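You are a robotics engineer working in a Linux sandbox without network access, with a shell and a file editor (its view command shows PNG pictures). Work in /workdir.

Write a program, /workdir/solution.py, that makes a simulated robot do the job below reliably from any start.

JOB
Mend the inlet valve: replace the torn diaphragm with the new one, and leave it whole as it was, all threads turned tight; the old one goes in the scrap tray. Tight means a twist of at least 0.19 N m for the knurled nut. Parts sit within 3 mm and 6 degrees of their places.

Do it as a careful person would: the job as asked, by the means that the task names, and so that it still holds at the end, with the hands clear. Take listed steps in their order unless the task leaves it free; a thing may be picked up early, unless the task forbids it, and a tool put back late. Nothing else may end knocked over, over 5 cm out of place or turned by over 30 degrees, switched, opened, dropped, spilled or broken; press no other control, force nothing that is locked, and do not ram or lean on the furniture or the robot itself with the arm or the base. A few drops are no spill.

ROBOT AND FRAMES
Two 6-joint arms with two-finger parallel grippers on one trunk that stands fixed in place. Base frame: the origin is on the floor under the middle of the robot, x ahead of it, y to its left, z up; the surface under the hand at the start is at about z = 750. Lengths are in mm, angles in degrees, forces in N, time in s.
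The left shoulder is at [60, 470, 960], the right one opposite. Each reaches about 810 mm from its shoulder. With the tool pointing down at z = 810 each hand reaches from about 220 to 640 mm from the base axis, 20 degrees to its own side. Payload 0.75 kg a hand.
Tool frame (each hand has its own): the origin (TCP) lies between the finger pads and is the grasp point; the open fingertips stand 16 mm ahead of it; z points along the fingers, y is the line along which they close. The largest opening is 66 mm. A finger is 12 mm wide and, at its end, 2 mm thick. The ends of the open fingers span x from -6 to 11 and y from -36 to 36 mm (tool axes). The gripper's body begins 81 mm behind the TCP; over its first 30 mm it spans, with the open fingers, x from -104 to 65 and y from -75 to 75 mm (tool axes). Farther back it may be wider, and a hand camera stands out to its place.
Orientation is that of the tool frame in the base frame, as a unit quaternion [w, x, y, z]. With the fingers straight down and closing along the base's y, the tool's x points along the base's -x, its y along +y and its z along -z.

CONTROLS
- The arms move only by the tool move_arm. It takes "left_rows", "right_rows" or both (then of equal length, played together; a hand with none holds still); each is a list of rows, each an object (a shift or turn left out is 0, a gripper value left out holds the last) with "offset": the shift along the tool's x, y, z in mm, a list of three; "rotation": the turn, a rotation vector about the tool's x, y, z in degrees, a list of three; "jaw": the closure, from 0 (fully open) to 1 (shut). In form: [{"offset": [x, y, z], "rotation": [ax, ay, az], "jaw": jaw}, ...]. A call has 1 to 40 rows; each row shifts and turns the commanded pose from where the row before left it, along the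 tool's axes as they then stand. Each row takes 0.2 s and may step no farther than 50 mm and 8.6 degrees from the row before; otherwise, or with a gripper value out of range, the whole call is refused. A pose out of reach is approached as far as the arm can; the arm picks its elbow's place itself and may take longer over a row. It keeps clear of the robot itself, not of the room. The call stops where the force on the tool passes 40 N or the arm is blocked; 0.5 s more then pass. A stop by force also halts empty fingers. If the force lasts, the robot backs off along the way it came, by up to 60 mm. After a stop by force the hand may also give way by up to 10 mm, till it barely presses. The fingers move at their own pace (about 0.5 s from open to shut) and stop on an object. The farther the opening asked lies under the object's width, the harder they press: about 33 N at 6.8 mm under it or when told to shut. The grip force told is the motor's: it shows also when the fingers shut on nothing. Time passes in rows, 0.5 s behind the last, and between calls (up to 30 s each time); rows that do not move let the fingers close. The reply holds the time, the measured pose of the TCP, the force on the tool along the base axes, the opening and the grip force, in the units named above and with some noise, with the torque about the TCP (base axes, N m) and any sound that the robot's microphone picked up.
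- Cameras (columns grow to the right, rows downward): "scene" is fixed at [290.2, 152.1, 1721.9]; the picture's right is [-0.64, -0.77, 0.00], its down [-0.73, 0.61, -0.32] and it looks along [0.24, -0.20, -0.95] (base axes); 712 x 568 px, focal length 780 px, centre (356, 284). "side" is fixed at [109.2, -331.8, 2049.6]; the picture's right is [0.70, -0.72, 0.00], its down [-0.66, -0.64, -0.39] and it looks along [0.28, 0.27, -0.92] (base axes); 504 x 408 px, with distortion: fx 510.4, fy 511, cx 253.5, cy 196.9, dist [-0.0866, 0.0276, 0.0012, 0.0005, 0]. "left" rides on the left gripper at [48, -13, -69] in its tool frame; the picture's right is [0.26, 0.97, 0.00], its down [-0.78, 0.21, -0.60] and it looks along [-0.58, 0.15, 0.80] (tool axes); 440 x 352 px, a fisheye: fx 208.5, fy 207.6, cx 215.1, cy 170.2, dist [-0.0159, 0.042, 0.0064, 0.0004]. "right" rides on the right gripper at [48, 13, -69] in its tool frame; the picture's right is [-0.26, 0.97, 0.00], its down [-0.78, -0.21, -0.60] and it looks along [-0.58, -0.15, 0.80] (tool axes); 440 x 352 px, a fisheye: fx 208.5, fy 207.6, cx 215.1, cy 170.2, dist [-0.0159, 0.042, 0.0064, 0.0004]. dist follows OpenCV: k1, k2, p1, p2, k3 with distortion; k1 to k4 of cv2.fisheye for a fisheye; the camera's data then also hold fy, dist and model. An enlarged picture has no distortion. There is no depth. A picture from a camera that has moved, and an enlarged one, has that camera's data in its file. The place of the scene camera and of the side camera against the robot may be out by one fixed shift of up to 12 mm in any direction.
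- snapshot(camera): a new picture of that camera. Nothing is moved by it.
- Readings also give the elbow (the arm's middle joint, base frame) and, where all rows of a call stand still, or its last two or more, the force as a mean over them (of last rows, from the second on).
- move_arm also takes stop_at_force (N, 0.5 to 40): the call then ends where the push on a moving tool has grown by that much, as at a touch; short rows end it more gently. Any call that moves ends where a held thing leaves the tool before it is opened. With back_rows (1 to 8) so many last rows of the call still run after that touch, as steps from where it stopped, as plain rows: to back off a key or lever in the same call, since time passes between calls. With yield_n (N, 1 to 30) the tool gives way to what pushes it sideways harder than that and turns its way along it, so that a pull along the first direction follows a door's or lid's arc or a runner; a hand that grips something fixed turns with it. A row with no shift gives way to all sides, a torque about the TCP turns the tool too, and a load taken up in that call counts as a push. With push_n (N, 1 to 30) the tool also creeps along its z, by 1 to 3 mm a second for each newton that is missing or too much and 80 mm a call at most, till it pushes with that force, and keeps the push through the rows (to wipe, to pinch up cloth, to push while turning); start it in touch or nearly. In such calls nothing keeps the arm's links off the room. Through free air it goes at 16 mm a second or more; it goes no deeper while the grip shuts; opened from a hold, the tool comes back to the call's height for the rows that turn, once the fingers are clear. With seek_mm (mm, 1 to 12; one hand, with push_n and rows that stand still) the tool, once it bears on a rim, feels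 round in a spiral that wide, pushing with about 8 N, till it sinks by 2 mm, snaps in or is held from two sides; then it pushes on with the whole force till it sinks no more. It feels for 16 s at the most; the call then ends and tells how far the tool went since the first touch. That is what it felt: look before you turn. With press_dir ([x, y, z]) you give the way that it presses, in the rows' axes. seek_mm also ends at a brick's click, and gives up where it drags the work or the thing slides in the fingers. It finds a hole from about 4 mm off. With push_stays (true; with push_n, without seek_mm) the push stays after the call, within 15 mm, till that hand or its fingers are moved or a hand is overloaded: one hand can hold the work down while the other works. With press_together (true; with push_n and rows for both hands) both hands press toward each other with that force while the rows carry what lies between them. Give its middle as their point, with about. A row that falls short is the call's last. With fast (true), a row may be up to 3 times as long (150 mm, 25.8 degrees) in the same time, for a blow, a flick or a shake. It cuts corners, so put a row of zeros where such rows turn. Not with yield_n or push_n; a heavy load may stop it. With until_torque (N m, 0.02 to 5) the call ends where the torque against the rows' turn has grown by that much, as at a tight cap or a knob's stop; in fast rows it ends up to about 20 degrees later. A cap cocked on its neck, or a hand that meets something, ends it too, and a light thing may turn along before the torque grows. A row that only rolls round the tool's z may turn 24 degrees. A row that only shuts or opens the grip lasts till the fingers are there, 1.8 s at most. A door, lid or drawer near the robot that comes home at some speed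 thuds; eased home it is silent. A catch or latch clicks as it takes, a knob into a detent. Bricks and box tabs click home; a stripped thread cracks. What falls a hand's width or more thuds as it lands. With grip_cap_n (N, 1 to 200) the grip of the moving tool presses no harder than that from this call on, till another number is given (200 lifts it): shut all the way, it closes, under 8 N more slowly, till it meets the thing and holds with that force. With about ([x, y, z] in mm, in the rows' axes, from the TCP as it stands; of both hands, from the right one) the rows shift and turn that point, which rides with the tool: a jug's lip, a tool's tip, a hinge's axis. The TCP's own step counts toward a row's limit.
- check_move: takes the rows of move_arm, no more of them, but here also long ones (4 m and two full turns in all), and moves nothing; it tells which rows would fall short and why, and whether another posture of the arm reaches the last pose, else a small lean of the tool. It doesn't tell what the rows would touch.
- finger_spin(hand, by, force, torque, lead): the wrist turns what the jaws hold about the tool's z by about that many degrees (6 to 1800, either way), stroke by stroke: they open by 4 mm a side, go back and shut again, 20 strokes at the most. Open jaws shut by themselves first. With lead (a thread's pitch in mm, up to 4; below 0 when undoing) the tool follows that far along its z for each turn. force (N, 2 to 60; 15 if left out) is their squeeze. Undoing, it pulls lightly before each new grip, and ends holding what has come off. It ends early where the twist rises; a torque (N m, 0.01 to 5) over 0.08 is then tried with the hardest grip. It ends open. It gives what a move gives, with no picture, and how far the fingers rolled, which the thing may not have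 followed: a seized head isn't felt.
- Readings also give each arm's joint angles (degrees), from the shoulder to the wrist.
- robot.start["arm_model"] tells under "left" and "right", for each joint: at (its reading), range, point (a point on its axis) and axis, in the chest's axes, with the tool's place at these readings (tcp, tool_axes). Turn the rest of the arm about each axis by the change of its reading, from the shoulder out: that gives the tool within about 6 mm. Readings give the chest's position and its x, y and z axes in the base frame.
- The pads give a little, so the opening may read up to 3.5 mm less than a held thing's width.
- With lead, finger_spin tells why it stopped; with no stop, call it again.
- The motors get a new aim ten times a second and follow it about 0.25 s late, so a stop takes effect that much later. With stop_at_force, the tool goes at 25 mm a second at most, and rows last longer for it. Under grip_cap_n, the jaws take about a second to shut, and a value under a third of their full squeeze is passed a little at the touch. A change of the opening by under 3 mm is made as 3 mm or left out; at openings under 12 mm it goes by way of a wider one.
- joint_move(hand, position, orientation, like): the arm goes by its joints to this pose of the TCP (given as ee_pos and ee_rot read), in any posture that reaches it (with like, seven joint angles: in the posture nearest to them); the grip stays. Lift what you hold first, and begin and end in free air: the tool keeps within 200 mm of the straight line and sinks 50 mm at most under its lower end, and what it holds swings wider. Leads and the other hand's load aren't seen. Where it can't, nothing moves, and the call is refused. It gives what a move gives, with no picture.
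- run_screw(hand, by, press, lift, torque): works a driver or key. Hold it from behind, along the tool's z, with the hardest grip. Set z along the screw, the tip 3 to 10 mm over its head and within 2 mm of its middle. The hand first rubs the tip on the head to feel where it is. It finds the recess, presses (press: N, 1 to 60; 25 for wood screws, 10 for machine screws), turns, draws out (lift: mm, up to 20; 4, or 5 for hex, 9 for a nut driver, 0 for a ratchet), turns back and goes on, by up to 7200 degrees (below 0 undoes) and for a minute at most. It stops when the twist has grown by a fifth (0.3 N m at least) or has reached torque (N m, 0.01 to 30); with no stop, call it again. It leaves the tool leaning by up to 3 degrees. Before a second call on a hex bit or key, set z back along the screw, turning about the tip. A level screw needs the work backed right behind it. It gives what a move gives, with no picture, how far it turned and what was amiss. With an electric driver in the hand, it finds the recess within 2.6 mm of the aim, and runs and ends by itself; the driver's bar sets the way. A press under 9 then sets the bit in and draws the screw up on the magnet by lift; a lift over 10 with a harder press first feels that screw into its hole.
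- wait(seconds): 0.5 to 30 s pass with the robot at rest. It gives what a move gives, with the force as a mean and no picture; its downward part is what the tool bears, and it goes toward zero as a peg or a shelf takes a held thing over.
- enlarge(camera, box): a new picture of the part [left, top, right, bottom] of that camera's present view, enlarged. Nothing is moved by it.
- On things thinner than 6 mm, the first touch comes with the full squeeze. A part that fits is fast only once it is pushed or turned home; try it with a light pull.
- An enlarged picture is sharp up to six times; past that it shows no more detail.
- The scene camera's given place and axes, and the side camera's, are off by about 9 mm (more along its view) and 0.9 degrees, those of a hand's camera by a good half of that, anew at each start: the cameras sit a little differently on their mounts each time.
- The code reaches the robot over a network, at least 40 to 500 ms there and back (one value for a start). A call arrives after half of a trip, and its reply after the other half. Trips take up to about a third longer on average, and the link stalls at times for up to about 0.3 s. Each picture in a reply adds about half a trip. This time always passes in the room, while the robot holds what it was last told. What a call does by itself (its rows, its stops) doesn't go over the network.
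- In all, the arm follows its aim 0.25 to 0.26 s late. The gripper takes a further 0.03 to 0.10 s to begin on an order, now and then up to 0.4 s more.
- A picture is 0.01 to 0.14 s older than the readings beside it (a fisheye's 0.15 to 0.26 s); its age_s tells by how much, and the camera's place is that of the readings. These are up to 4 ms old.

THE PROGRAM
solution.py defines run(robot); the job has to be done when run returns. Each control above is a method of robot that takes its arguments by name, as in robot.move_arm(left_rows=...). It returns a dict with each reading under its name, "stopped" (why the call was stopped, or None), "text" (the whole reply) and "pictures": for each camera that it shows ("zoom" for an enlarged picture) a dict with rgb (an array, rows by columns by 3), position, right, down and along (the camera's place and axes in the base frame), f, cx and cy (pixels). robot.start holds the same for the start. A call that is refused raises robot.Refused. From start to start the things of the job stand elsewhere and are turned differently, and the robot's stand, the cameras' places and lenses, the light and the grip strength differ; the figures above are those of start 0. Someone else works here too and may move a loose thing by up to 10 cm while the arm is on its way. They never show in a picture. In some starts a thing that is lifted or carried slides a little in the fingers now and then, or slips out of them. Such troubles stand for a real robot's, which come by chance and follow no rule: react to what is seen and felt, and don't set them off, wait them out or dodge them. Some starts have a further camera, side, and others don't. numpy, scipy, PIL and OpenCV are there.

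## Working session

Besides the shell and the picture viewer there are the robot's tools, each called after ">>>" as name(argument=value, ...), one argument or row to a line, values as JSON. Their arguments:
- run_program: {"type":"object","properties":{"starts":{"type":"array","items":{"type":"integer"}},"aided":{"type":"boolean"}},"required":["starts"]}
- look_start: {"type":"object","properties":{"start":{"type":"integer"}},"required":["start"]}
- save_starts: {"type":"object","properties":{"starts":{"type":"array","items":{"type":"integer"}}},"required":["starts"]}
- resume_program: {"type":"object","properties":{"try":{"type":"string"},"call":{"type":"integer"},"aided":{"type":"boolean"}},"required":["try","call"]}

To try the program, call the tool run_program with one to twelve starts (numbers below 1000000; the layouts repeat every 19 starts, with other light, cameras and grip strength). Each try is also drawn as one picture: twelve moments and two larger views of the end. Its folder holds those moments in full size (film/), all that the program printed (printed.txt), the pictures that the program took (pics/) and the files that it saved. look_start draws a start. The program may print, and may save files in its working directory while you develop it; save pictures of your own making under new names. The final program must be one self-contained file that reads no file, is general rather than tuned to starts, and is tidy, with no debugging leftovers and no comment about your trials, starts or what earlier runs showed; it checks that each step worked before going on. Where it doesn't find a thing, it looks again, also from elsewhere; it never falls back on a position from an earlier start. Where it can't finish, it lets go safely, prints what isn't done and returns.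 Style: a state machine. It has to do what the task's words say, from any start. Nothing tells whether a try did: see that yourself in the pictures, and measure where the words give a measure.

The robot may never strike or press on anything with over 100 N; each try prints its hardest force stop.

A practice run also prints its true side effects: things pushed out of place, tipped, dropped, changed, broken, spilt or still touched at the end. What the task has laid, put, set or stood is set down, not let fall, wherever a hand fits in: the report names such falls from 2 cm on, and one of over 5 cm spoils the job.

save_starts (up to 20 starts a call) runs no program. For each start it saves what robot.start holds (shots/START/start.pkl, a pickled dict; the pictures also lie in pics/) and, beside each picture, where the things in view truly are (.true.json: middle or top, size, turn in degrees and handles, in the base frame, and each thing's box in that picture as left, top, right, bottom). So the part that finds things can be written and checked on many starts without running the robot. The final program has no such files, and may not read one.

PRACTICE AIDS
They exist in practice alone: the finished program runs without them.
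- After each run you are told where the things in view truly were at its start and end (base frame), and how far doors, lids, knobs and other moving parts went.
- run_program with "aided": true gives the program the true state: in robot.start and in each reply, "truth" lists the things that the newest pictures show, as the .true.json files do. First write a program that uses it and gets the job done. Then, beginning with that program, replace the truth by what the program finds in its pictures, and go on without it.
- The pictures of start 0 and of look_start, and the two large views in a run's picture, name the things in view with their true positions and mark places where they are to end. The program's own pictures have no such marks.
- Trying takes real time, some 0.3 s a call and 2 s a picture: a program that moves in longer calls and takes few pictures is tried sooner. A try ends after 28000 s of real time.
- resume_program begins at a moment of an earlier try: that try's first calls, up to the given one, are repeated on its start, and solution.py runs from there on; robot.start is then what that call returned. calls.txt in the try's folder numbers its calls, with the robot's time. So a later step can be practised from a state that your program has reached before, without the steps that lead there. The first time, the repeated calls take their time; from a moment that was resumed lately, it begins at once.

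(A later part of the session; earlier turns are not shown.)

```bash
cd /workdir && cat src/a_head.py src/b_solid.py src/c_models.py src/d_vision.py
```

```text
"""Mend the inlet valve: strip it, swap the diaphragm, build it up again and tighten the nuts.

The arms are soft and their readings are off by millimetres and degrees, so every grasp and every
fit is steered by the hand's camera: small 3-D models of the parts are fitted to the edges in its
pictures. Lengths are in mm; angles are in radians unless a name or a call says degrees.
"""
import copy
import itertools

import cv2
import numpy as np
from scipy.spatial.transform import Rotation

DEG = np.pi / 180


class Trouble(Exception):
    """A step did not work out. part is the thing, if any, that has to be looked for before the next try."""

    def __init__(self, message, part=None):
        super().__init__(message)
        self.part = part


# ---------------------------------------------------------------- poses (4 x 4 matrices)

def rigid(rot=None, pos=None):
    pose = np.eye(4)
    if rot is not None:
        pose[:3, :3] = rot
    if pos is not None:
        pose[:3, 3] = pos
    return pose


def shift(x=0.0, y=0.0, z=0.0):
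    return rigid(pos=(x, y, z))


def turn(x=0.0, y=0.0, z=0.0):
    return rigid(cv2.Rodrigues(np.array([x, y, z], float))[0])


def inv(pose):
    return rigid(pose[:3, :3].T, -pose[:3, :3].T @ pose[:3, 3])


def from_vector(vec):
    return shift(*vec[:3]) @ turn(*vec[3:])


def to_vector(pose):
    return np.r_[pose[:3, 3], Rotation.from_matrix(pose[:3, :3]).as_rotvec()]


def apply(pose, points):
    return np.asarray(points, float) @ pose[:3, :3].T + pose[:3, 3]


def unit(vec):
    return vec / np.maximum(np.linalg.norm(vec, axis=-1, keepdims=True), 1e-12)


def wrap(angle, period=2 * np.pi):
    return (angle + period / 2) % period - period / 2


def yaw_of(pose):
    return np.arctan2(pose[1, 0], pose[0, 0])


def lean_of(pose):
    return np.arccos(np.clip(pose[2, 2], -1, 1))


def upright(x, y, z, yaw=0.0):
    return shift(x, y, z) @ turn(z=yaw)


def levelled(pose):
    return upright(*pose[:3, 3], yaw_of(pose))


def apart(first, second):
    """The level distance between points."""
    return np.linalg.norm(np.asarray(first)[..., :2] - np.asarray(second)[..., :2], axis=-1)


def spread(*sigmas):
    """Covariance of a pose from three shifts (mm) and three turns (degrees)."""
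    return np.diag(np.square(np.r_[sigmas[:3], np.radians(sigmas[3:])]))


# ---------------------------------------------------------------- convex solids

class Solid:
    """A convex body through rings of equally many corners, made of one stuff."""

    def __init__(self, stuff, rings, at=None, fit=True, creases=False):
        rings = np.array(rings, float)
        if at is not None:
            rings = apply(at, rings)
        self.stuff, self.fit, self.creases = stuff, fit, creases
        levels, n = rings.shape[:2]
        self.corners = rings.reshape(-1, 3)
        self.middle = self.corners.mean(0)
        self.radius = np.linalg.norm(self.corners - self.middle, axis=1).max()
        after = np.roll(rings, -1, axis=1)
        sides = np.cross(after[1:] - rings[:-1], rings[1:] - after[:-1]).reshape(-1, 3)
        ends = [np.cross(rings[k], after[k]).sum(0) for k in (0, -1)]
        normals = unit(np.vstack([sides, ends]))
        anchors = np.vstack([rings[:-1].reshape(-1, 3), rings[0, :1], rings[-1, :1]])
        normals *= np.sign(np.sum(normals * (anchors - self.middle), axis=1))[:, None]
        self.normals, self.offsets = normals, np.sum(normals * anchors, axis=1)
        index = np.arange(levels * n).reshape(levels, n)
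        side = index[:-1]
        below = np.vstack([np.full(n, side.size), side])
        above = np.vstack([side, np.full(n, side.size + 1)])
        self.edges = np.vstack([np.c_[index.ravel(), np.roll(index, -1, 1).ravel()],
                                np.c_[index[:-1].ravel(), index[1:].ravel()]])
        self.faces = np.vstack([np.c_[below.ravel(), above.ravel()],
                                np.c_[side.ravel(), np.roll(side, 1, 1).ravel()]])
        self.sharp = np.sum(normals[self.faces[:, 0]] * normals[self.faces[:, 1]], axis=1) < 0.5

    def moved(self, pose, fit=True):
        other = copy.copy(self)
        other.fit = self.fit and fit
        other.corners, other.middle = apply(pose, self.corners), apply(pose, self.middle)
        other.normals = self.normals @ pose[:3, :3].T
        other.offsets = self.offsets + other.normals @ pose[:3, 3]
        return other

    def outline(self, eye):
        """The edges that bound the body as seen from eye, and its creases if they are of use."""
        front = (self.normals @ eye > self.offsets)[self.faces]
        shown = front[:, 0] != front[:, 1]
        if self.creases:
            shown |= front.all(1) & self.sharp
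        return self.edges[shown]

    def hit(self, eye, rays):
        """How far along each unit ray the body is met; infinite where it is missed."""
        far = np.full(len(rays), np.inf)
        to_middle = self.middle - eye
        near = np.flatnonzero(to_middle @ to_middle - (rays @ to_middle) ** 2 < self.radius ** 2)
        if near.size:
            slope = rays[near] @ self.normals.T
            reach = (self.offsets - self.normals @ eye) / np.where(np.abs(slope) < 1e-9, 1e-9, slope)
            enter = np.where(slope < 0, reach, -np.inf).max(1)
            leave = np.where(slope >= 0, reach, np.inf).min(1)
            far[near] = np.where((enter < leave) & (enter > 0), enter, np.inf)
        return far

    def gaps(self, points):
        """About how far points lie outside the body; below zero inside it."""
        return (points @ self.normals.T - self.offsets).max(1)


def round_body(stuff, profile, sides=32, **options):
    """A body of revolution about z from (radius, height) pairs."""
    angle = np.arange(sides) * 2 * np.pi / sides
    return Solid(stuff, [np.c_[r * np.cos(angle), r * np.sin(angle), np.full(sides, z)]
                         for r, z in profile], **options)


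def cylinder(stuff, radius, low, high, **options):
    return round_body(stuff, [(radius, low), (radius, high)], **options)


def disc(stuff, radius, height, **options):
    """A round mark or hole in a level face."""
    return cylinder(stuff, radius, height, height + 0.02, **options)


def block(stuff, length, width, low, high, corner=0.5, bevel=0.0, **options):
    """A box with rounded upright corners and bevelled top and bottom rims."""
    angle = (np.arange(4)[:, None] * 90 + np.linspace(0, 90, 5)).ravel() * DEG
    signs = np.repeat([[1, 1], [-1, 1], [-1, -1], [1, -1]], 5, axis=0)
    centres = signs * [length / 2 - corner, width / 2 - corner]
    levels = [(bevel, low), (0, low + bevel), (0, high - bevel), (bevel, high)] if bevel else [(0, low), (0, high)]
    return Solid(stuff, [np.c_[centres + max(corner - cut, 0.05) * np.c_[np.cos(angle), np.sin(angle)],
                               np.full(20, z)] for cut, z in levels], **options)


def corners_of(solids):
    return np.vstack([solid.corners for solid in solids])


def radius_of(solids):
    return np.linalg.norm(corners_of(solids)[:, :2], axis=1).max()


def lowest(solids, pose):
    return apply(pose, corners_of(solids))[:, 2].min()


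def resting(solids, tilt):
    """The pose in which a model, tilted by a rotation vector, touches the plane z = 0 from above."""
    return shift(z=-lowest(solids, turn(*tilt))) @ turn(*tilt)


# ---------------------------------------------------------------- the things and the gripper
# A part's origin is the middle of its foot, the board's that of its top.
# The valve's x runs along its studs to the hose barb, and the coil's socket stands out on the side of -y.

STUD = 38.0
STUD_TOP = 114.0
THREAD = 6.0   # a nut comes free this high over its seat; it climbs 1 mm a turn
PLUG = shift(y=-35.1)
ALONG_X = shift(z=25) @ turn(y=90 * DEG)

BODY = [
    block('green', 150.3, 96.1, 0, 13, 2.5, 3.3),
    block('white', 96.4, 56.5, 33, 40.8, 2.8),
    block('white', 96, 56, 13, 33, 2.8, fit=False),
    cylinder('white', 8, 48, 76, at=ALONG_X, fit=False),
    cylinder('brass', 13, -60, -48, at=ALONG_X, fit=False),
    cylinder('brass', 6, -72, -60, at=ALONG_X, fit=False),
] + [round_body('steel', [(3, 42), (3, STUD_TOP - 1.2), (2, STUD_TOP)], at=shift(x), sides=16, fit=False)
     for x in (-STUD, STUD)]
PLUNGER = [cylinder('steel', 6, 0, 26.5), cylinder('steel', 3, 26.5, 33)]
SPRING = [cylinder('copper', 5.85, 0, 12)]
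BONNET = [block('black', 96.1, 50.1, 0, 7, 4.2), cylinder('black', 10, 7, 62, fit=False)]
RING = [cylinder('brass', 19, 0, 9), disc('any', 10.3, 9, fit=False)]
COIL = [
    cylinder('red', 20.55, 0, 29.5),
    block('red', 22, 34.1, 0.4, 11.5, at=shift(y=-27.05)),
    block('white', 20, 13, 11.5, 30.65, 1.2, 0.3, at=PLUG),
    disc('brass', 2, 30.65, at=PLUG @ shift(-4.5), sides=16),
    disc('brass', 2, 30.65, at=PLUG @ shift(4.5), sides=16),
]
YOKE = [block('steel', 99.9, 30, 0, 7.8, 5, 0.3), disc('black', 11.45, 7.8)]
NUT = [round_body('brass', [(11.9, 0), (12.38, 0.45), (12.38, 12.8), (11.9, 13.25)])]
TRAY_HALF = np.array([55.0, 42.5])
TRAY = [block('tray', 110, 85, 0, 22, 6)]
TRAY_FLOOR = [block('tray', 130, 105, 0, 4)]
BOARD_HALF = np.array([310.0, 115.0])
BOARD_THICKNESS = 9.0
BOARD = [block('wood', *2 * BOARD_HALF, -BOARD_THICKNESS, 0)]
TABLE_TOP = 750.0
TABLE = [block('table', 800, 1400, -20, 0, at=shift(x=550))]
STAND_EDGE = 186.0   # the plate that bears the arms overhangs the table this far
STAND = [block('any', 2 * STAND_EDGE, 1140, 795, 833)]


def diaphragm_solids(stuff):
    return [cylinder(stuff, 19, 0.5, 4), cylinder(stuff, 9, 4, 21.6, creases=True), disc('black', 6.5, 21.6)]


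def finger_solids(opening, fit=False):
    """Both fingers in the tool's frame. Each level: z, the far and the near x, and the faces' offsets."""
    levels = [(16.4, -2.05, 7.95, 0, 1.0, 1.5), (-43.6, -22.7, 18.1, 5.7, 21, 33)]
    return [Solid('finger', [[(far, side * (opening / 2 + inner), z), (near, side * (opening / 2 + inner), z),
                              (near, side * (opening / 2 + near_back), z), (far, side * (opening / 2 + far_back), z)]
                             for z, far, near, inner, far_back, near_back in levels], fit=fit) for side in (-1, 1)]


# ---------------------------------------------------------------- fitting models to pictures

def log_colour(rgb):
    """Brightness, red against green and yellow against blue, all as logarithms."""
    return np.log(np.asarray(rgb, np.float32) + 10) @ np.float32([[1 / 3, 1, 0.5], [1 / 3, -1, 0.5], [1 / 3, 0, -1]])


# Each stuff's usual colour, and how far its brightness and its two hues stray.
STUFFS = {
    'wood': ((160, 115, 70), (0.25, 0.06, 0.10)),
    'table': ((160, 148, 128), (0.30, 0.06, 0.10)),
    'green': ((55, 72, 52), (0.25, 0.07, 0.10)),
    'white': ((200, 185, 162), (0.35, 0.06, 0.10)),
    'black': ((40, 34, 30), (0.45, 0.12, 0.14)),
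    'red': ((140, 30, 24), (0.35, 0.20, 0.15)),
    'tray': ((200, 60, 45), (0.35, 0.20, 0.15)),
    'blue': ((25, 55, 115), (0.40, 0.22, 0.35)),
    'brown': ((95, 62, 40), (0.35, 0.10, 0.14)),
    'copper': ((170, 85, 40), (0.55, 0.18, 0.25)),
    'brass': ((150, 100, 30), (0.55, 0.14, 0.30)),
    'steel': ((160, 140, 125), (0.70, 0.20, 0.22)),
    'finger': ((22, 19, 16), (0.45, 0.15, 0.20)),
    'any': ((110, 95, 80), (1.00, 0.40, 0.45)),
}
STUFF_NAMES = list(STUFFS)
STUFF_MEAN = log_colour([colour for colour, _ in STUFFS.values()])
STUFF_VAR = np.square([stray for _, stray in STUFFS.values()])
GROUNDS = ('wood', 'table', 'tray')


def cast(scene, rays, backdrop=0.0):
    """How far unit rays from the origin go in a scene, a list of (solids, pose), and what stuff they meet.

    The ground counts as lying farther off by backdrop, so that it hides nothing of a model that is guessed too low.
    """
    far = np.full(len(rays), np.inf)
    stuff = np.full(len(rays), STUFF_NAMES.index('any'))
    for solids, pose in scene:
        eye, local = inv(pose)[:3, 3], rays @ pose[:3, :3]
        for solid in solids:
            reach = solid.hit(eye, local) + backdrop * (solid.stuff in GROUNDS)
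            nearer = reach < far
            far[nearer], stuff[nearer] = reach[nearer], STUFF_NAMES.index(solid.stuff)
    return far, stuff


class View:
    """A pinhole picture."""

    def __init__(self, picture):
        self.rgb = cv2.GaussianBlur(picture['rgb'].astype(np.float32), (0, 0), 0.6)
        self.f = picture['f']
        self.centre = np.array([picture['cx'], picture['cy']]) - 0.5
        self.size = np.array(self.rgb.shape[1::-1])

    def project(self, points):
        return self.f * points[:, :2] / np.maximum(points[:, 2:], 1.0) + self.centre

    def rays(self, pixels):
        return unit(np.c_[(pixels - self.centre) / self.f, np.ones(len(pixels))])

    def inside(self, pixels, margin=0):
        return np.all((pixels >= margin) & (pixels <= self.size - 1 - margin), axis=-1)

    def colours(self, pixels):
        pixels = np.float32(pixels)
        return cv2.remap(self.rgb, pixels[..., 0], pixels[..., 1], cv2.INTER_LINEAR, borderMode=cv2.BORDER_REPLICATE)


class Edges:
    """Points on a model's visible edges, with the change of colour that is to be expected across each."""

    def __init__(self, view, solids, pose, others, spacing=4.0, guard=3.0):
        eye = inv(pose)[:3, 3]
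        points, normals, origin = [np.zeros((0, 3))], [np.zeros((0, 2))], [np.zeros((0, 4))]
        for number, solid in enumerate(solids):
            edges = solid.outline(eye)
            if not solid.fit or not len(edges):
                continue
            seen = apply(pose, solid.corners)
            edges = edges[(seen[edges, 2] > 10).all(1)]
            pixels = view.project(seen)
            step = pixels[edges[:, 1]] - pixels[edges[:, 0]]
            length = np.linalg.norm(step, axis=1)
            ends = np.cumsum(length)
            marks = np.arange(spacing / 2, length.sum(), spacing)
            which = np.searchsorted(ends, marks)
            part = 1 - (ends[which] - marks) / length[which]
            first, second = solid.corners[edges[which, 0]], solid.corners[edges[which, 1]]
            points.append(first + part[:, None] * (second - first))
            normals.append(unit(step[which])[:, ::-1] * [1, -1])
            origin.append(np.c_[np.full(len(which), number), edges[which], part])
        points, normals, origin = np.vstack(points), np.vstack(normals), np.vstack(origin)
        seen = apply(pose, points)
        pixels = view.project(seen)
        keep = view.inside(pixels, 3)
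        points, normals, origin, seen, pixels = (a[keep] for a in (points, normals, origin, seen, pixels))
        probes = np.vstack([pixels + side * normals for side in (-guard, -1.0, 1.0, guard)])
        far, stuff = (a.reshape(4, -1) for a in cast([(solids, pose)] + others, view.rays(probes), 1000))
        depth = np.linalg.norm(seen, axis=1)
        slack = 1.5 + 4 * depth / view.f
        keep = (far > depth - slack)[1:3].all(0) & (stuff[0] == stuff[1]) & (stuff[2] == stuff[3])
        keep &= (stuff[1] != stuff[2]) | np.array([s.creases for s in solids])[origin[:, 0].astype(int)]
        self.points, self.normals, self.origin = points[keep], normals[keep], origin[keep]
        before, after = stuff[1, keep], stuff[2, keep]
        self.sides = np.c_[before, after]
        self.change = (STUFF_MEAN[after] - STUFF_MEAN[before]) * [0.85, 0.65, 0.62]
        self.stray = STUFF_VAR[after] + STUFF_VAR[before] + np.square(self.change * [0.15, 0.3, 0.3])

    def scan(self, view, pixels, reach, pitch=0.5):
        """Look across each edge. Gives the offsets, the contrast and how well each place matches."""
        lag = int(round(2 / pitch))
        offsets = np.arange(-int(reach / pitch) - lag, int(reach / pitch) + lag + 1) * pitch
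        line = pixels[:, None] + offsets[None, :, None] * self.normals[:, None]
        along = 1.2 * self.normals[:, None, ::-1] * [1, -1]
        rgb = (view.colours(line - along) + view.colours(line) + view.colours(line + along)) / 3
        tone = log_colour(rgb)
        change = tone[:, 2 * lag:] - tone[:, :-2 * lag]
        size = np.sum(np.square(change / np.float32([0.22, 0.10, 0.16])), axis=2)
        odd = np.sum(np.square(change - self.change[:, None]) / self.stray[:, None], axis=2)
        match = size / (1 + size) / (1 + odd / 6) ** 3 * view.inside(line[:, lag:-lag], 2)
        contrast = np.linalg.norm(rgb[:, lag + 1:1 - lag] - rgb[:, lag - 1:-lag - 1], axis=2)
        return offsets[lag:-lag], contrast, match


class Fit:
    """A model's pose in the camera's frame, its information matrix, and how many of its edge points were found and missed."""

    def __init__(self, pose, info=None, count=0, missed=0):
        self.pose, self.count, self.missed = pose, count, missed
        self.share = count / max(count + missed, 1)
        self.info = np.zeros((6, 6)) if info is None else info


def edge_slopes(view, edges, pose):
    """Pixels of the edge points, and how they move across their edges with the model's own six motions."""
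    seen = apply(pose, edges.points)
    pixels = view.project(seen)
    across = np.c_[edges.normals, -np.sum(edges.normals * seen[:, :2], axis=1) / seen[:, 2]] * view.f / seen[:, 2:]
    across = across @ pose[:3, :3]
    return pixels, np.c_[across, np.cross(edges.points, across)]


def coarse_pose(view, solids, guess, prior, others):
    """The best of many poses drawn round the guess, narrowed down in a few rounds."""
    edges = Edges(view, solids, guess, others, spacing=7.0)
    if len(edges.points) < 8:
        return guess
    pixels, slopes = edge_slopes(view, edges, guess)
    sway = np.sqrt(np.einsum('ij,jk,ik->i', slopes, prior, slopes))
    reach = float(np.clip(3 * np.percentile(sway, 80), 6, 90))
    offsets, _, match = edges.scan(view, pixels, reach, pitch=1.0)
    match = np.float32(np.pad(match - match.mean(1, keepdims=True), ((0, 0), (1, 1))))
    rng, rows = np.random.default_rng(0), np.arange(len(pixels))
    root = np.linalg.cholesky(prior)
    draws = np.vstack([np.zeros(6), 1.2 * rng.standard_normal((2500, 6))])
    for blur in (reach / 8, reach / 16, reach / 32, reach / 64):
        soft = cv2.GaussianBlur(match, (0, 1), max(blur, 0.8))
        soft /= max(float(np.percentile(soft.max(1), 75)), 1e-3)
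        moved = np.rint(draws @ root.T @ slopes.T - offsets[0] + 1).astype(int)
        score = soft[rows, np.clip(moved, 0, soft.shape[1] - 1)].mean(1) - 0.004 * np.sum(draws ** 2, axis=1)
        best = draws[np.argsort(-score)[:25]]
        gain = root.T @ slopes.T @ slopes @ root / len(rows) / max(blur, 1.0) ** 2
        jitter = np.linalg.cholesky(np.linalg.inv(2 * gain + 4 * np.eye(6)))
        draws = np.vstack([best, np.repeat(best, 60, axis=0) + rng.standard_normal((1500, 6)) @ jitter.T])
    return guess @ from_vector(root @ best[0])


def edge_offsets(view, edges, pixels, width):
    """For each edge point the offset to the likeliest edge in the picture, and that edge's worth."""
    offsets, contrast, match = edges.scan(view, pixels, 2.5 * width + 1)
    peak = (contrast[:, 1:-1] >= contrast[:, :-2]) & (contrast[:, 1:-1] > contrast[:, 2:])
    strength = contrast[:, 1:-1] / (contrast.max(1, keepdims=True) + 1e-6)
    worth = peak * match[:, 1:-1] * np.sqrt(strength)
    best = np.argmax(worth * np.exp(-0.5 * (offsets[1:-1] / width) ** 2), axis=1)
    rows = np.arange(len(best))
    low, top, high = (contrast[rows, best + k] for k in range(3))
    return offsets[best + 1] + 0.25 * (high - low) / np.maximum(2 * top - low - high, 1e-3), worth[rows, best]


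def fit_model(view, solids, guess, prior, others=()):
    """Fit a model to the picture, from a guess whose covariance in the model's own axes is prior."""
    others = list(others)
    pose = coarse_pose(view, solids, guess, prior, others)
    firmness = np.linalg.inv(prior)
    for width in (4.0, 2.5, 1.6):
        edges = Edges(view, solids, pose, others)
        if len(edges.points) < 8:
            return Fit(pose)
        noise = np.hypot(0.5, 0.12 * view.f / np.linalg.norm(pose[:3, 3]))
        for _ in range(3):
            pixels, slopes = edge_slopes(view, edges, pose)
            offset, worth = edge_offsets(view, edges, pixels, width * noise / 0.6)
            weight = np.minimum(worth / 0.4, 1) / (1 + (offset / (0.8 * width * noise)) ** 2) ** 2 / (3 * noise) ** 2
            info = slopes.T @ (weight[:, None] * slopes)
            pull = slopes.T @ (weight * offset) - firmness @ to_vector(inv(guess) @ pose)
            pose = pose @ from_vector(np.linalg.solve(info + firmness, pull))
    found = (worth > 0.12) & (np.abs(offset) < 2.2 * noise)
    return Fit(pose, info, int(found.sum()), int((~found).sum()))
```

```bash
cd /workdir && cat src/e_eyes.py src/f_chain.py src/g_arm.py
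```

```text
# ---------------------------------------------------------------- cameras, and searching their pictures

TONE_SCALE = np.float32([0.45, 0.14, 0.2])
EDGE_WEIGHT = 3.0


def camera_pose(picture):
    axes = np.transpose([picture['right'], picture['down'], picture['along']])
    return rigid(Rotation.from_matrix(axes).as_matrix(), picture['position'])


def camera_pixels(picture, points):
    """Where points, given in a camera's frame, lie in its plain picture."""
    side = np.maximum(np.hypot(points[..., 0], points[..., 1]), 1e-6)
    terms = picture.get('dist', np.zeros(4))
    if picture.get('model') == 'fisheye':
        angle = np.arctan2(side, points[..., 2])
        radius = angle * (1 + sum(k * angle ** (2 * n + 2) for n, k in enumerate(terms)))
    else:
        slope = np.minimum(side / np.maximum(points[..., 2], 1e-3), 1.5)
        radius = slope * (1 + terms[0] * slope ** 2 + terms[1] * slope ** 4)
    focal = np.array([picture['f'], picture.get('fy', picture['f'])])
    return points[..., :2] * (radius / side)[..., None] * focal + [picture['cx'] - 0.5, picture['cy'] - 0.5]


def template(solids, pose, eye, pitch):
    """Points on and just round a model, and the features that they show on wood and on the bare table."""
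    corners = apply(pose, corners_of(solids))
    middle = corners.mean(0)
    rim = int(np.linalg.norm(corners - middle, axis=1).max() / pitch) + 5
    right = unit(np.cross(middle - eye, [0.8, 0.6, 0.0]))
    down = unit(np.cross(middle - eye, right))
    line = np.arange(-rim, rim + 1) * pitch
    rays = unit(middle - eye + line[:, None, None] * right + line[None, :, None] * down)
    far, stuff = (a.reshape(rays.shape[:2]) for a in cast([(solids, shift(*-eye) @ pose)], rays.reshape(-1, 3)))
    hit = np.isfinite(far)
    depth = np.where(hit, far, cv2.erode(np.minimum(far, 1e6), np.ones((7, 7))))
    edge = cv2.morphologyEx(np.uint8(stuff), cv2.MORPH_GRADIENT, np.ones((3, 3))) > 0
    chosen = np.random.default_rng(0).permutation(np.argwhere(depth < 1e6))[:260]
    chosen = tuple(chosen.T)
    features = [np.c_[STUFF_MEAN[np.where(hit, stuff, STUFF_NAMES.index(ground))[chosen]] / TONE_SCALE,
                      0.8 * EDGE_WEIGHT * edge[chosen]] for ground in ('wood', 'table')]
    return eye + rays[chosen] * depth[chosen][:, None], np.float32(features).transpose(1, 2, 0)


class Snapshot:
    """A camera's whole picture, in which things are looked up by their places in the room."""

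    def __init__(self, picture, camera):
        self.picture, self.camera = picture, camera

    def features(self, blur):
        """Each pixel's tone, and how much of an edge lies near it."""
        tone = log_colour(cv2.GaussianBlur(np.float32(self.picture['rgb']), (0, 0), blur)) / TONE_SCALE
        step = np.sum(np.square(cv2.morphologyEx(tone, cv2.MORPH_GRADIENT, np.ones((2 * int(blur + 1) + 1,) * 2))), axis=2)
        return np.dstack([tone, EDGE_WEIGHT * step / (step + 0.5)])

    def layer(self, image, xs, ys, height):
        """What an image of this picture's size holds on a level grid; zero out of view."""
        grid = np.dstack(np.broadcast_arrays(xs[:, None], ys[None], height))
        pixels = np.float32(camera_pixels(self.picture, apply(inv(self.camera), grid)))
        return cv2.remap(image, pixels[..., 0], pixels[..., 1], cv2.INTER_LINEAR)

    def likeness(self, solids, around, reach, yaws, pitch):
        """How much the picture looks like the model, for each turn and each level shift from the pose around."""
        eye, origin = self.camera[:3, 3], around[:3, 3]
        features = self.features(max(0.4 * pitch * self.picture['f'] / np.linalg.norm(origin - eye), 0.6))
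        templates = [template(solids, around @ turn(z=yaw), eye, pitch) for yaw in yaws]
        cells = [np.rint((points - origin) / pitch).astype(int) for points, _ in templates]
        steps, rim = int(reach / pitch), np.abs(np.vstack(cells)[:, :2]).max()
        line = np.arange(-steps - rim, steps + rim + 1) * pitch
        layers = {level: self.layer(features, origin[0] + line, origin[1] + line, origin[2] + level * pitch)
                  for level in np.unique(np.vstack(cells)[:, 2])}
        energies = {level: np.sum(np.square(layer), axis=2) for level, layer in layers.items()}
        scores = []
        for places, (_, wanted) in zip(cells, templates):
            wanted = wanted - wanted.mean(0)
            total = energy = agreement = 0
            for (row, column, level), weights in zip(places, wanted):
                window = np.s_[rim + row:rim + row + 2 * steps + 1, rim + column:rim + column + 2 * steps + 1]
                seen = np.ascontiguousarray(layers[level][window])
                total, energy = total + seen, energy + energies[level][window]
                agreement = agreement + seen.reshape(-1, 4) @ weights
            variance = energy.ravel() - np.sum(np.square(total), axis=2).ravel() / len(places)
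            score = 2 * agreement / (variance[:, None] + np.sum(np.square(wanted), axis=(0, 1)))
            scores.append(score.max(1).reshape(energy.shape))
        return np.array(scores)

    def likely_poses(self, solids, around, reach, swing, count=4):
        """The scores and poses, on the level of around and within reach (mm) and swing (degrees) of it, of the best matches."""
        size = radius_of(solids)
        pitch, step = float(np.clip(size / 13, 2.5, 8)), float(np.clip(900 / size, 3, 15))
        yaws = np.linspace(-swing, swing, 2 * round(swing / step) + 1) * DEG
        scores = self.likeness(solids, around, reach, yaws, pitch)
        line = (np.arange(scores.shape[1]) - scores.shape[1] // 2) * pitch
        best = scores.max()
        for _ in range(count):
            which, row, column = np.unravel_index(np.argmax(scores), scores.shape)
            if scores[which, row, column] < max(0.15, 0.55 * best):
                return
            yield scores[which, row, column], shift(line[row], line[column]) @ around @ turn(z=yaws[which])
            near = np.hypot(line[:, None] - line[row], line[None] - line[column]) < min(size, 40)
            scores[near & (np.abs(wrap(yaws - yaws[which])) < 50 * DEG)[:, None, None]] = -1


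class Eye:
    """A camera that stays where it is."""

    def __init__(self, robot, name):
        picture = robot.start['pictures'][name]
        self.robot, self.name = robot, name
        self.lens = {key: value for key, value in picture.items() if key != 'rgb'}
        self.frame = np.array(picture['rgb'].shape[1::-1])
        self.view = None

    @property
    def camera(self):
        return camera_pose(self.lens)

    def own_parts(self):
        """What the camera sees of its bearer, as entries of a scene."""
        return []

    def note_pose(self, picture):
        """A fixed camera learns nothing from the pose that a picture tells."""

    def snapshot(self):
        picture = self.robot.snapshot(camera=self.name)['pictures'][self.name]
        self.note_pose(picture)
        return Snapshot(picture, self.camera)

    def zoom(self, points, margin=8):
        """Take a new, enlarged view that holds some points of the room."""
        pixels = camera_pixels(self.lens, apply(inv(self.camera), points))
        low = np.clip(pixels.min(0) - margin, 0, self.frame - 40)
        high = np.clip(pixels.max(0) + margin, low + 40, self.frame)
        picture = self.robot.enlarge(camera=self.name, box=[int(v) for v in np.r_[low, high]])['pictures']['zoom']
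        self.note_pose(picture)
        self.view = View(picture)


# ---------------------------------------------------------------- one arm's kinematics

JOINTS = [0, 1, 3, 4, 5, 6]


class Chain:
    """The arm as its motors read it."""

    def __init__(self, model, chest):
        self.zero = np.radians(np.array(model['at'])[JOINTS])
        self.range = np.radians(np.array(model['range'])[JOINTS])
        self.points = apply(chest, np.array(model['point'])[JOINTS])
        self.axes = unit(np.array(model['axis'])[JOINTS] @ chest[:3, :3].T)
        self.tool = chest @ rigid(Rotation.from_matrix(np.transpose(model['tool_axes'])).as_matrix(), model['tcp'])
        self.shoulder = self.points[1]
        self.roll_way = np.sign(self.axes[5] @ self.tool[:3, 2])

    def solve(self, angles):
        """The tool's pose, its Jacobian in base axes, and the elbow's place."""
        pose, points, axes = np.eye(4), [], []
        for point, axis, angle in zip(self.points, self.axes, angles - self.zero):
            points.append(pose[:3, :3] @ point + pose[:3, 3])
            axes.append(pose[:3, :3] @ axis)
            rot = cv2.Rodrigues(axis * angle)[0]
            pose = pose @ rigid(rot, point - rot @ point)
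        pose = pose @ self.tool
        return pose, np.hstack([np.cross(axes, pose[:3, 3] - points), axes]).T, points[2]

    def pose(self, angles):
        return self.solve(angles)[0]

    def rough(self, pose):
        """Joint angles of the usual posture that come near to a pose."""
        x, y = pose[:2, 3] - self.shoulder[:2]
        angles = np.r_[np.arctan2(y, x) * np.sign(self.axes[0, 2]), np.radians([20, 80, 0, 80, 0])]
        now, slopes, _ = self.solve(angles)
        angles[5] = wrap(yaw_of(pose) - yaw_of(now)) * np.sign(slopes[5, 5])
        return angles

    def angles(self, pose, near=None):
        """The joint angles for a pose, sought from near; None where there are none."""
        angles = self.rough(pose) if near is None else np.array(near, float)
        for _ in range(40):
            now, slopes, _ = self.solve(angles)
            miss = pose_gap(now, pose)
            if np.abs(miss * [1, 1, 1, 300, 300, 300]).max() < 0.01:
                return angles
            step = np.linalg.solve(slopes + 1e-9 * np.eye(6), miss)
            angles += step * min(1.0, 0.3 / np.abs(step).max())
            angles[2] = max(angles[2], 13 * DEG)
        return None


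def pose_gap(start, end):
    """The shift and the turn that lead from start to end, in base axes."""
    return np.r_[end[:3, 3] - start[:3, 3], cv2.Rodrigues(end[:3, :3] @ start[:3, :3].T)[0].ravel()]


# ---------------------------------------------------------------- one arm

FULL_OPENING = 66.0
DOWN = turn(y=np.pi)
# How far each joint's command leads it against friction, and how quickly its sag under weight is learnt.
FRICTION = np.radians([0.14, 0.8, 0.28, 0.22, 0.22, 0.2])
SAG_GAIN = np.array([0.1, 0.7, 0.6, 0.2, 0.2, 0.1])
STIRRED = np.radians([0.04, 0.06, 0.06, 0.1, 0.1, 0.15])
STIFFNESS = np.array([1250, 6000, 4200, 1300, 3000, 170]) / DEG   # N mm for a radian


class Arm(Eye):
    """Moves one arm in true poses: the motors' readings plus the offsets that the survey has found."""

    def __init__(self, robot, side):
        super().__init__(robot, side)
        start = robot.start
        self.sign = 1 if side == 'left' else -1
        self.chain = Chain(start['arm_model'][side], rigid(np.transpose(start['chest axes']), start['chest position']))
        self.offsets = np.zeros(6)
        self.read(start)
        self.told_mount = self.mount = inv(self.tool) @ camera_pose(self.lens)
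        self.aim = self.angles.copy()
        self.aim_known = False
        self.sag, self.friction = np.radians([0, -0.6, -0.2, 0, 0, 0]), FRICTION.copy()

    def read(self, reply):
        side = self.name
        w, x, y, z = reply[side + '_ee_rot']
        self.angles = np.radians(np.array(reply[side + '_joint angles'])[JOINTS])
        self.sharpen(rigid(Rotation.from_quat([x, y, z, w]).as_matrix(), reply[side + '_ee_pos']), 0.05 * DEG)
        self.opening = reply[side + '_opening']
        self.force = np.array(reply.get(side + '_mean force', reply[side + '_wrist_force']))
        self.moment = np.array(reply[side + '_moment'])
        return reply

    def sharpen(self, told, doubt):
        """Correct the joint angles, which are known within doubt, by a reading of the tool's pose."""
        pose, slopes, _ = self.chain.solve(self.angles)
        weights = 1 / np.array([0.1, 0.1, 0.1, 0.001, 0.001, 0.001])
        matrix = np.vstack([slopes * weights[:, None], np.eye(6) / doubt])
        wanted = np.r_[pose_gap(pose, told) * weights, np.zeros(6)]
        self.angles = self.angles + np.linalg.lstsq(matrix, wanted, rcond=None)[0]

    @property
    def tool(self):
        return self.chain.pose(self.angles + self.offsets)

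    @property
    def camera(self):
        return self.tool @ self.mount

    def angles_for(self, pose):
        """The readings at which the tool truly has this pose."""
        angles = self.chain.angles(pose)
        if angles is None:
            raise Trouble(f'a pose is out of the {self.name} arm\'s reach')
        angles -= self.offsets
        return np.r_[angles[:5], wrap(angles[5])]

    def reaches(self, pose, elbow, wrist=20.0, roll=165.0):
        """Whether the arm can take a pose in its usual posture. The least bends and the greatest roll are in degrees."""
        angles = self.chain.angles(pose)
        if angles is None:
            return False
        angles = wrap(angles - self.offsets) / DEG
        return np.all(angles > [-165, -98, elbow, -100, wrist, -roll]) and np.all(angles < [165, 66, 165, 100, 121, roll])

    def eased(self, pose):
        """The pose, with the fingers leant outward as far as it takes to keep the elbow bent."""
        axis = unit(np.cross(pose[:3, 3] - self.chain.shoulder, [0, 0, 1]))
        for lean in np.arange(0, 45, 3) * DEG:
            leant = rigid(turn(*axis * lean)[:3, :3] @ pose[:3, :3], pose[:3, 3])
            if self.reaches(leant, 30, 8, 181):
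                return leant
        return pose

    def rolled(self, pose, roll):
        """The pose, turned about the tool's axis till the last joint reads roll."""
        return self.chain.pose(np.r_[self.angles_for(pose)[:5], roll] + self.offsets)

    def play(self, aims, jaw=None, free=True, **options):
        """Command a list of joint angles, one row each. Gives the reason for a stop, or None."""
        if np.any(np.array(aims) < self.chain.range[:, 0]) or np.any(np.array(aims) > self.chain.range[:, 1]):
            raise Trouble(f'a pose is beyond the {self.name} arm\'s joints')
        before, trend = self.angles, aims[-1] - ([self.aim] + list(aims))[max(len(aims) - 4, 0)]
        for first in range(0, len(aims), 40):
            batch = [self.aim] + list(aims[first:first + 40])
            poses = [self.chain.pose(aim) for aim in batch]
            steps = [to_vector(inv(a) @ b) for a, b in zip(poses, poses[1:])]
            steps = [np.r_[np.zeros(5), self.chain.roll_way * (b[5] - a[5])] if np.array_equal(a[:5], b[:5]) else step
                     for a, b, step in zip(batch, batch[1:], steps)]
            rows = [{'offset': step[:3].tolist(), 'rotation': np.degrees(step[3:]).tolist()} for step in steps]
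            if jaw is not None:
                rows[0]['jaw'] = float(np.clip(1 - jaw / FULL_OPENING, 0, 1))
            reply = self.read(self.robot.move_arm(**{self.name + '_rows': rows}, **options))
            self.aim = batch[-1].copy()
            if reply['stopped']:
                self.lose_aim()
                if 'left the tool' in reply['stopped']:
                    raise Trouble(f'something has slipped out of the {self.name} hand')
                return reply['stopped']
        if free and self.aim_known:
            self.learn(self.angles - before, trend)
        return None

    def learn(self, went, trend):
        """A joint that has just moved in free air shows the lead it needs; one that stuck shows a bound."""
        way = np.sign(went)
        moved = (np.abs(went) > STIRRED) & (went * trend > 0)
        load = self.aim - self.angles - self.sag
        error = np.where(moved, load - way * self.friction, load - np.clip(load, -self.friction, self.friction))
        self.sag = self.sag + SAG_GAIN * error
        self.friction = np.clip(self.friction + 0.12 * error * np.where(moved, way, np.sign(load)), 0.5 * FRICTION, 1.8 * FRICTION)

    def lose_aim(self):
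        """After a stop the command lies near the tool, but it is not told where."""
        self.aim, self.aim_known = self.angles.copy(), False

    def fix_aim(self):
        """Rows add up small errors. In free air, make the command known again by giving it outright."""
        pose = self.chain.pose(self.aim)
        x, y, z, w = Rotation.from_matrix(pose[:3, :3]).as_quat()
        try:
            self.read(self.robot.joint_move(hand=self.name, position=pose[:3, 3].tolist(), orientation=[w, x, y, z],
                                            like=np.insert(np.degrees(self.aim), 2, 0.0).tolist()))
            self.aim_known = True
        except self.robot.Refused:
            pass

    def open_to(self, opening, **options):
        return self.play([self.aim], jaw=opening, free=False, **options)

    def roll_to(self, angle, pace=23.5, **options):
        """Turn the last joint alone."""
        count = max(1, int(np.ceil(abs(angle - self.aim[5]) / (pace * DEG))))
        return self.play([np.r_[self.aim[:5], a] for a in np.linspace(self.aim[5], angle, count + 1)[1:]], free=False, **options)

    def line(self, end, pace=20.0, swing=6.0):
        """Joint angles along the straight way from the present command to the command end."""
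        start, goal = self.chain.pose(self.aim), self.chain.pose(end)
        gap = pose_gap(start, goal)
        count = int(max(1, np.ceil(np.linalg.norm(gap[:3]) / pace), np.ceil(np.linalg.norm(gap[3:]) / (swing * DEG))))
        aims = []
        for part in np.arange(1, count) / count:
            near = self.aim + part * (end - self.aim)
            pose = rigid(turn(*gap[3:] * part)[:3, :3] @ start[:3, :3], start[:3, 3] + gap[:3] * part)
            found = self.chain.angles(pose, near)
            aims.append(near if found is None else found)
        return aims + [end]

    def swing_to(self, end, jaw=None, pace=35.0):
        """Go by the joints to the command end, easing in and out and not dipping on the way."""
        start = self.aim
        poses = [self.chain.pose(start + part * (end - start)) for part in np.linspace(0, 1, 9)]
        gaps = np.array([pose_gap(a, b) for a, b in zip(poses, poses[1:])])
        need = max(np.linalg.norm(gaps[:, :3], axis=1).max() / pace, np.linalg.norm(gaps[:, 3:], axis=1).max() / (7.5 * DEG))
        speeds = np.r_[0.35, 0.7, np.ones(max(int(np.ceil(8 * need - 2.1)), 0)), 0.7, 0.35]
        aims = []
        for part in np.cumsum(speeds) / speeds.sum():
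            aim = start + part * (end - start)
            pose = self.chain.pose(aim)
            dip = poses[0][2, 3] + part * (poses[-1][2, 3] - poses[0][2, 3]) - pose[2, 3]
            raised = self.chain.angles(shift(z=dip) @ pose, aim) if dip > 1 else None
            aims.append(aim if raised is None else raised)
        return self.play(aims, jaw)

    def lead(self, goal):
        """The command that brings each joint to goal against its friction and its sag."""
        way = goal - self.angles
        held = np.clip(self.aim - goal - self.sag, -0.5 * self.friction, 0.5 * self.friction)
        return goal + self.sag + np.where(np.abs(way) > STIRRED, np.sign(way) * self.friction, held)

    def step_to(self, pose, pace=20.0, jaw=None, **options):
        """Go straight to a true pose."""
        return self.play(self.line(self.lead(self.angles_for(pose)), pace), jaw, **options)

    def travel(self, pose, jaw=None):
        """Go through free air to a true pose."""
        goal = self.angles_for(pose)
        self.fix_aim()
        stop = self.swing_to(self.lead(goal), jaw)
        if stop:
            raise Trouble(f'the {self.name} arm was stopped on its way: {stop}')

    def rise(self, height, pace=12.0):
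        """Go straight up to a height."""
        pose = self.tool
        if height > pose[2, 3] + 1:
            self.step_to(self.eased(shift(z=height - pose[2, 3]) @ pose), pace)

    def relax(self):
        """Stay, without pressing on anything."""
        self.play(self.line(self.angles + self.sag, 8.0, 3.0), free=False)

    def settle(self, pose, across=0.7, height=1.5, tries=11):
        """The joints stick and slip, so step towards a pose again and again. Gives the gap that is left."""
        for number in range(tries):
            gap = pose_gap(self.tool, pose) / max(0.7 + 0.12 * number, 1)
            if np.hypot(*gap[:2]) < across and abs(gap[2]) < height and np.linalg.norm(gap[3:]) < 1.5 * DEG:
                break
            if self.step_to(pose, 8.0):
                break
        return pose_gap(self.tool, pose)[:3]

    def swung(self, angles, height):
        """The joint angles with the shoulder alone turned till the tool is at a height."""
        angles = angles.copy()
        for _ in range(2):
            pose, slopes, _ = self.chain.solve(angles + self.offsets)
            angles[1] += (height - pose[2, 3]) / slopes[2, 1]
        return angles

    def poise(self, pose, gap, across, tries=9):
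        """Hover over a pose where a dip of the shoulder alone will lead to it."""
        hover = self.swung(self.angles_for(pose), pose[2, 3] + gap)
        for number in range(tries):
            miss = pose_gap(self.chain.pose(self.swung(self.angles, pose[2, 3]) + self.offsets), pose)
            level = abs(self.tool[2, 3] - pose[2, 3] - gap) < 0.5 * gap
            if level and np.hypot(*miss[:2]) < across * (1 + 0.1 * number) and np.linalg.norm(miss[3:]) < 1.5 * DEG:
                break
            if self.play(self.line(self.lead(hover), 8.0)):
                break

    def dip(self, height):
        """Go down a few millimetres by the shoulder alone, which keeps the other joints from slipping."""
        start, end = self.angles + self.sag, self.swung(self.angles, height) + self.sag
        lead = np.sign(end - start) * self.friction
        self.play([start] + list(np.linspace(start + 0.6 * lead, end + lead, 5)), free=False)
        if self.tool[2, 3] > height + 1.5 and self.aim_known:
            self.play(list(np.linspace(self.aim, self.aim + self.swung(self.angles, height) - self.angles, 4)[1:]), free=False)

    def sink(self, pose, stride=9.0, lag=5.0):
        """Go down to a pose in strides, but no farther than where something bears the tool. Gives the height left."""
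        above = self.tool[2, 3] - pose[2, 3]
        for height in np.linspace(above, 0, max(int(np.ceil(above / stride)), 1) + 1)[1:]:
            stop = self.step_to(shift(z=height) @ pose, 4.0, free=False)
            if stop or self.tool[2, 3] - pose[2, 3] - height > lag:
                break
        return self.tool[2, 3] - pose[2, 3]

    def shove(self, force, lever, twist):
        """Push with a force (N) that acts at lever from the TCP, and turn by twist about the upright."""
        slopes = self.chain.solve(self.angles + self.offsets)[1]
        way = np.linalg.solve(slopes, np.r_[unit(force[:2]), np.zeros(4)])
        bend = slopes.T @ np.r_[force, 0, 0, np.cross(lever, force)[2]] / STIFFNESS
        end = self.angles + self.sag + np.clip(way / (0.05 * DEG), -1, 1) * self.friction + bend
        end += np.linalg.solve(slopes, np.r_[np.zeros(5), twist])
        return self.play(self.line(end, 6.0, 2.0), free=False)

    def note_pose(self, picture):
        self.sharpen(camera_pose(picture) @ inv(self.told_mount), 0.15 * DEG)

    def own_parts(self):
        return [(finger_solids(max(self.opening, 0.0)), inv(self.mount))]
```

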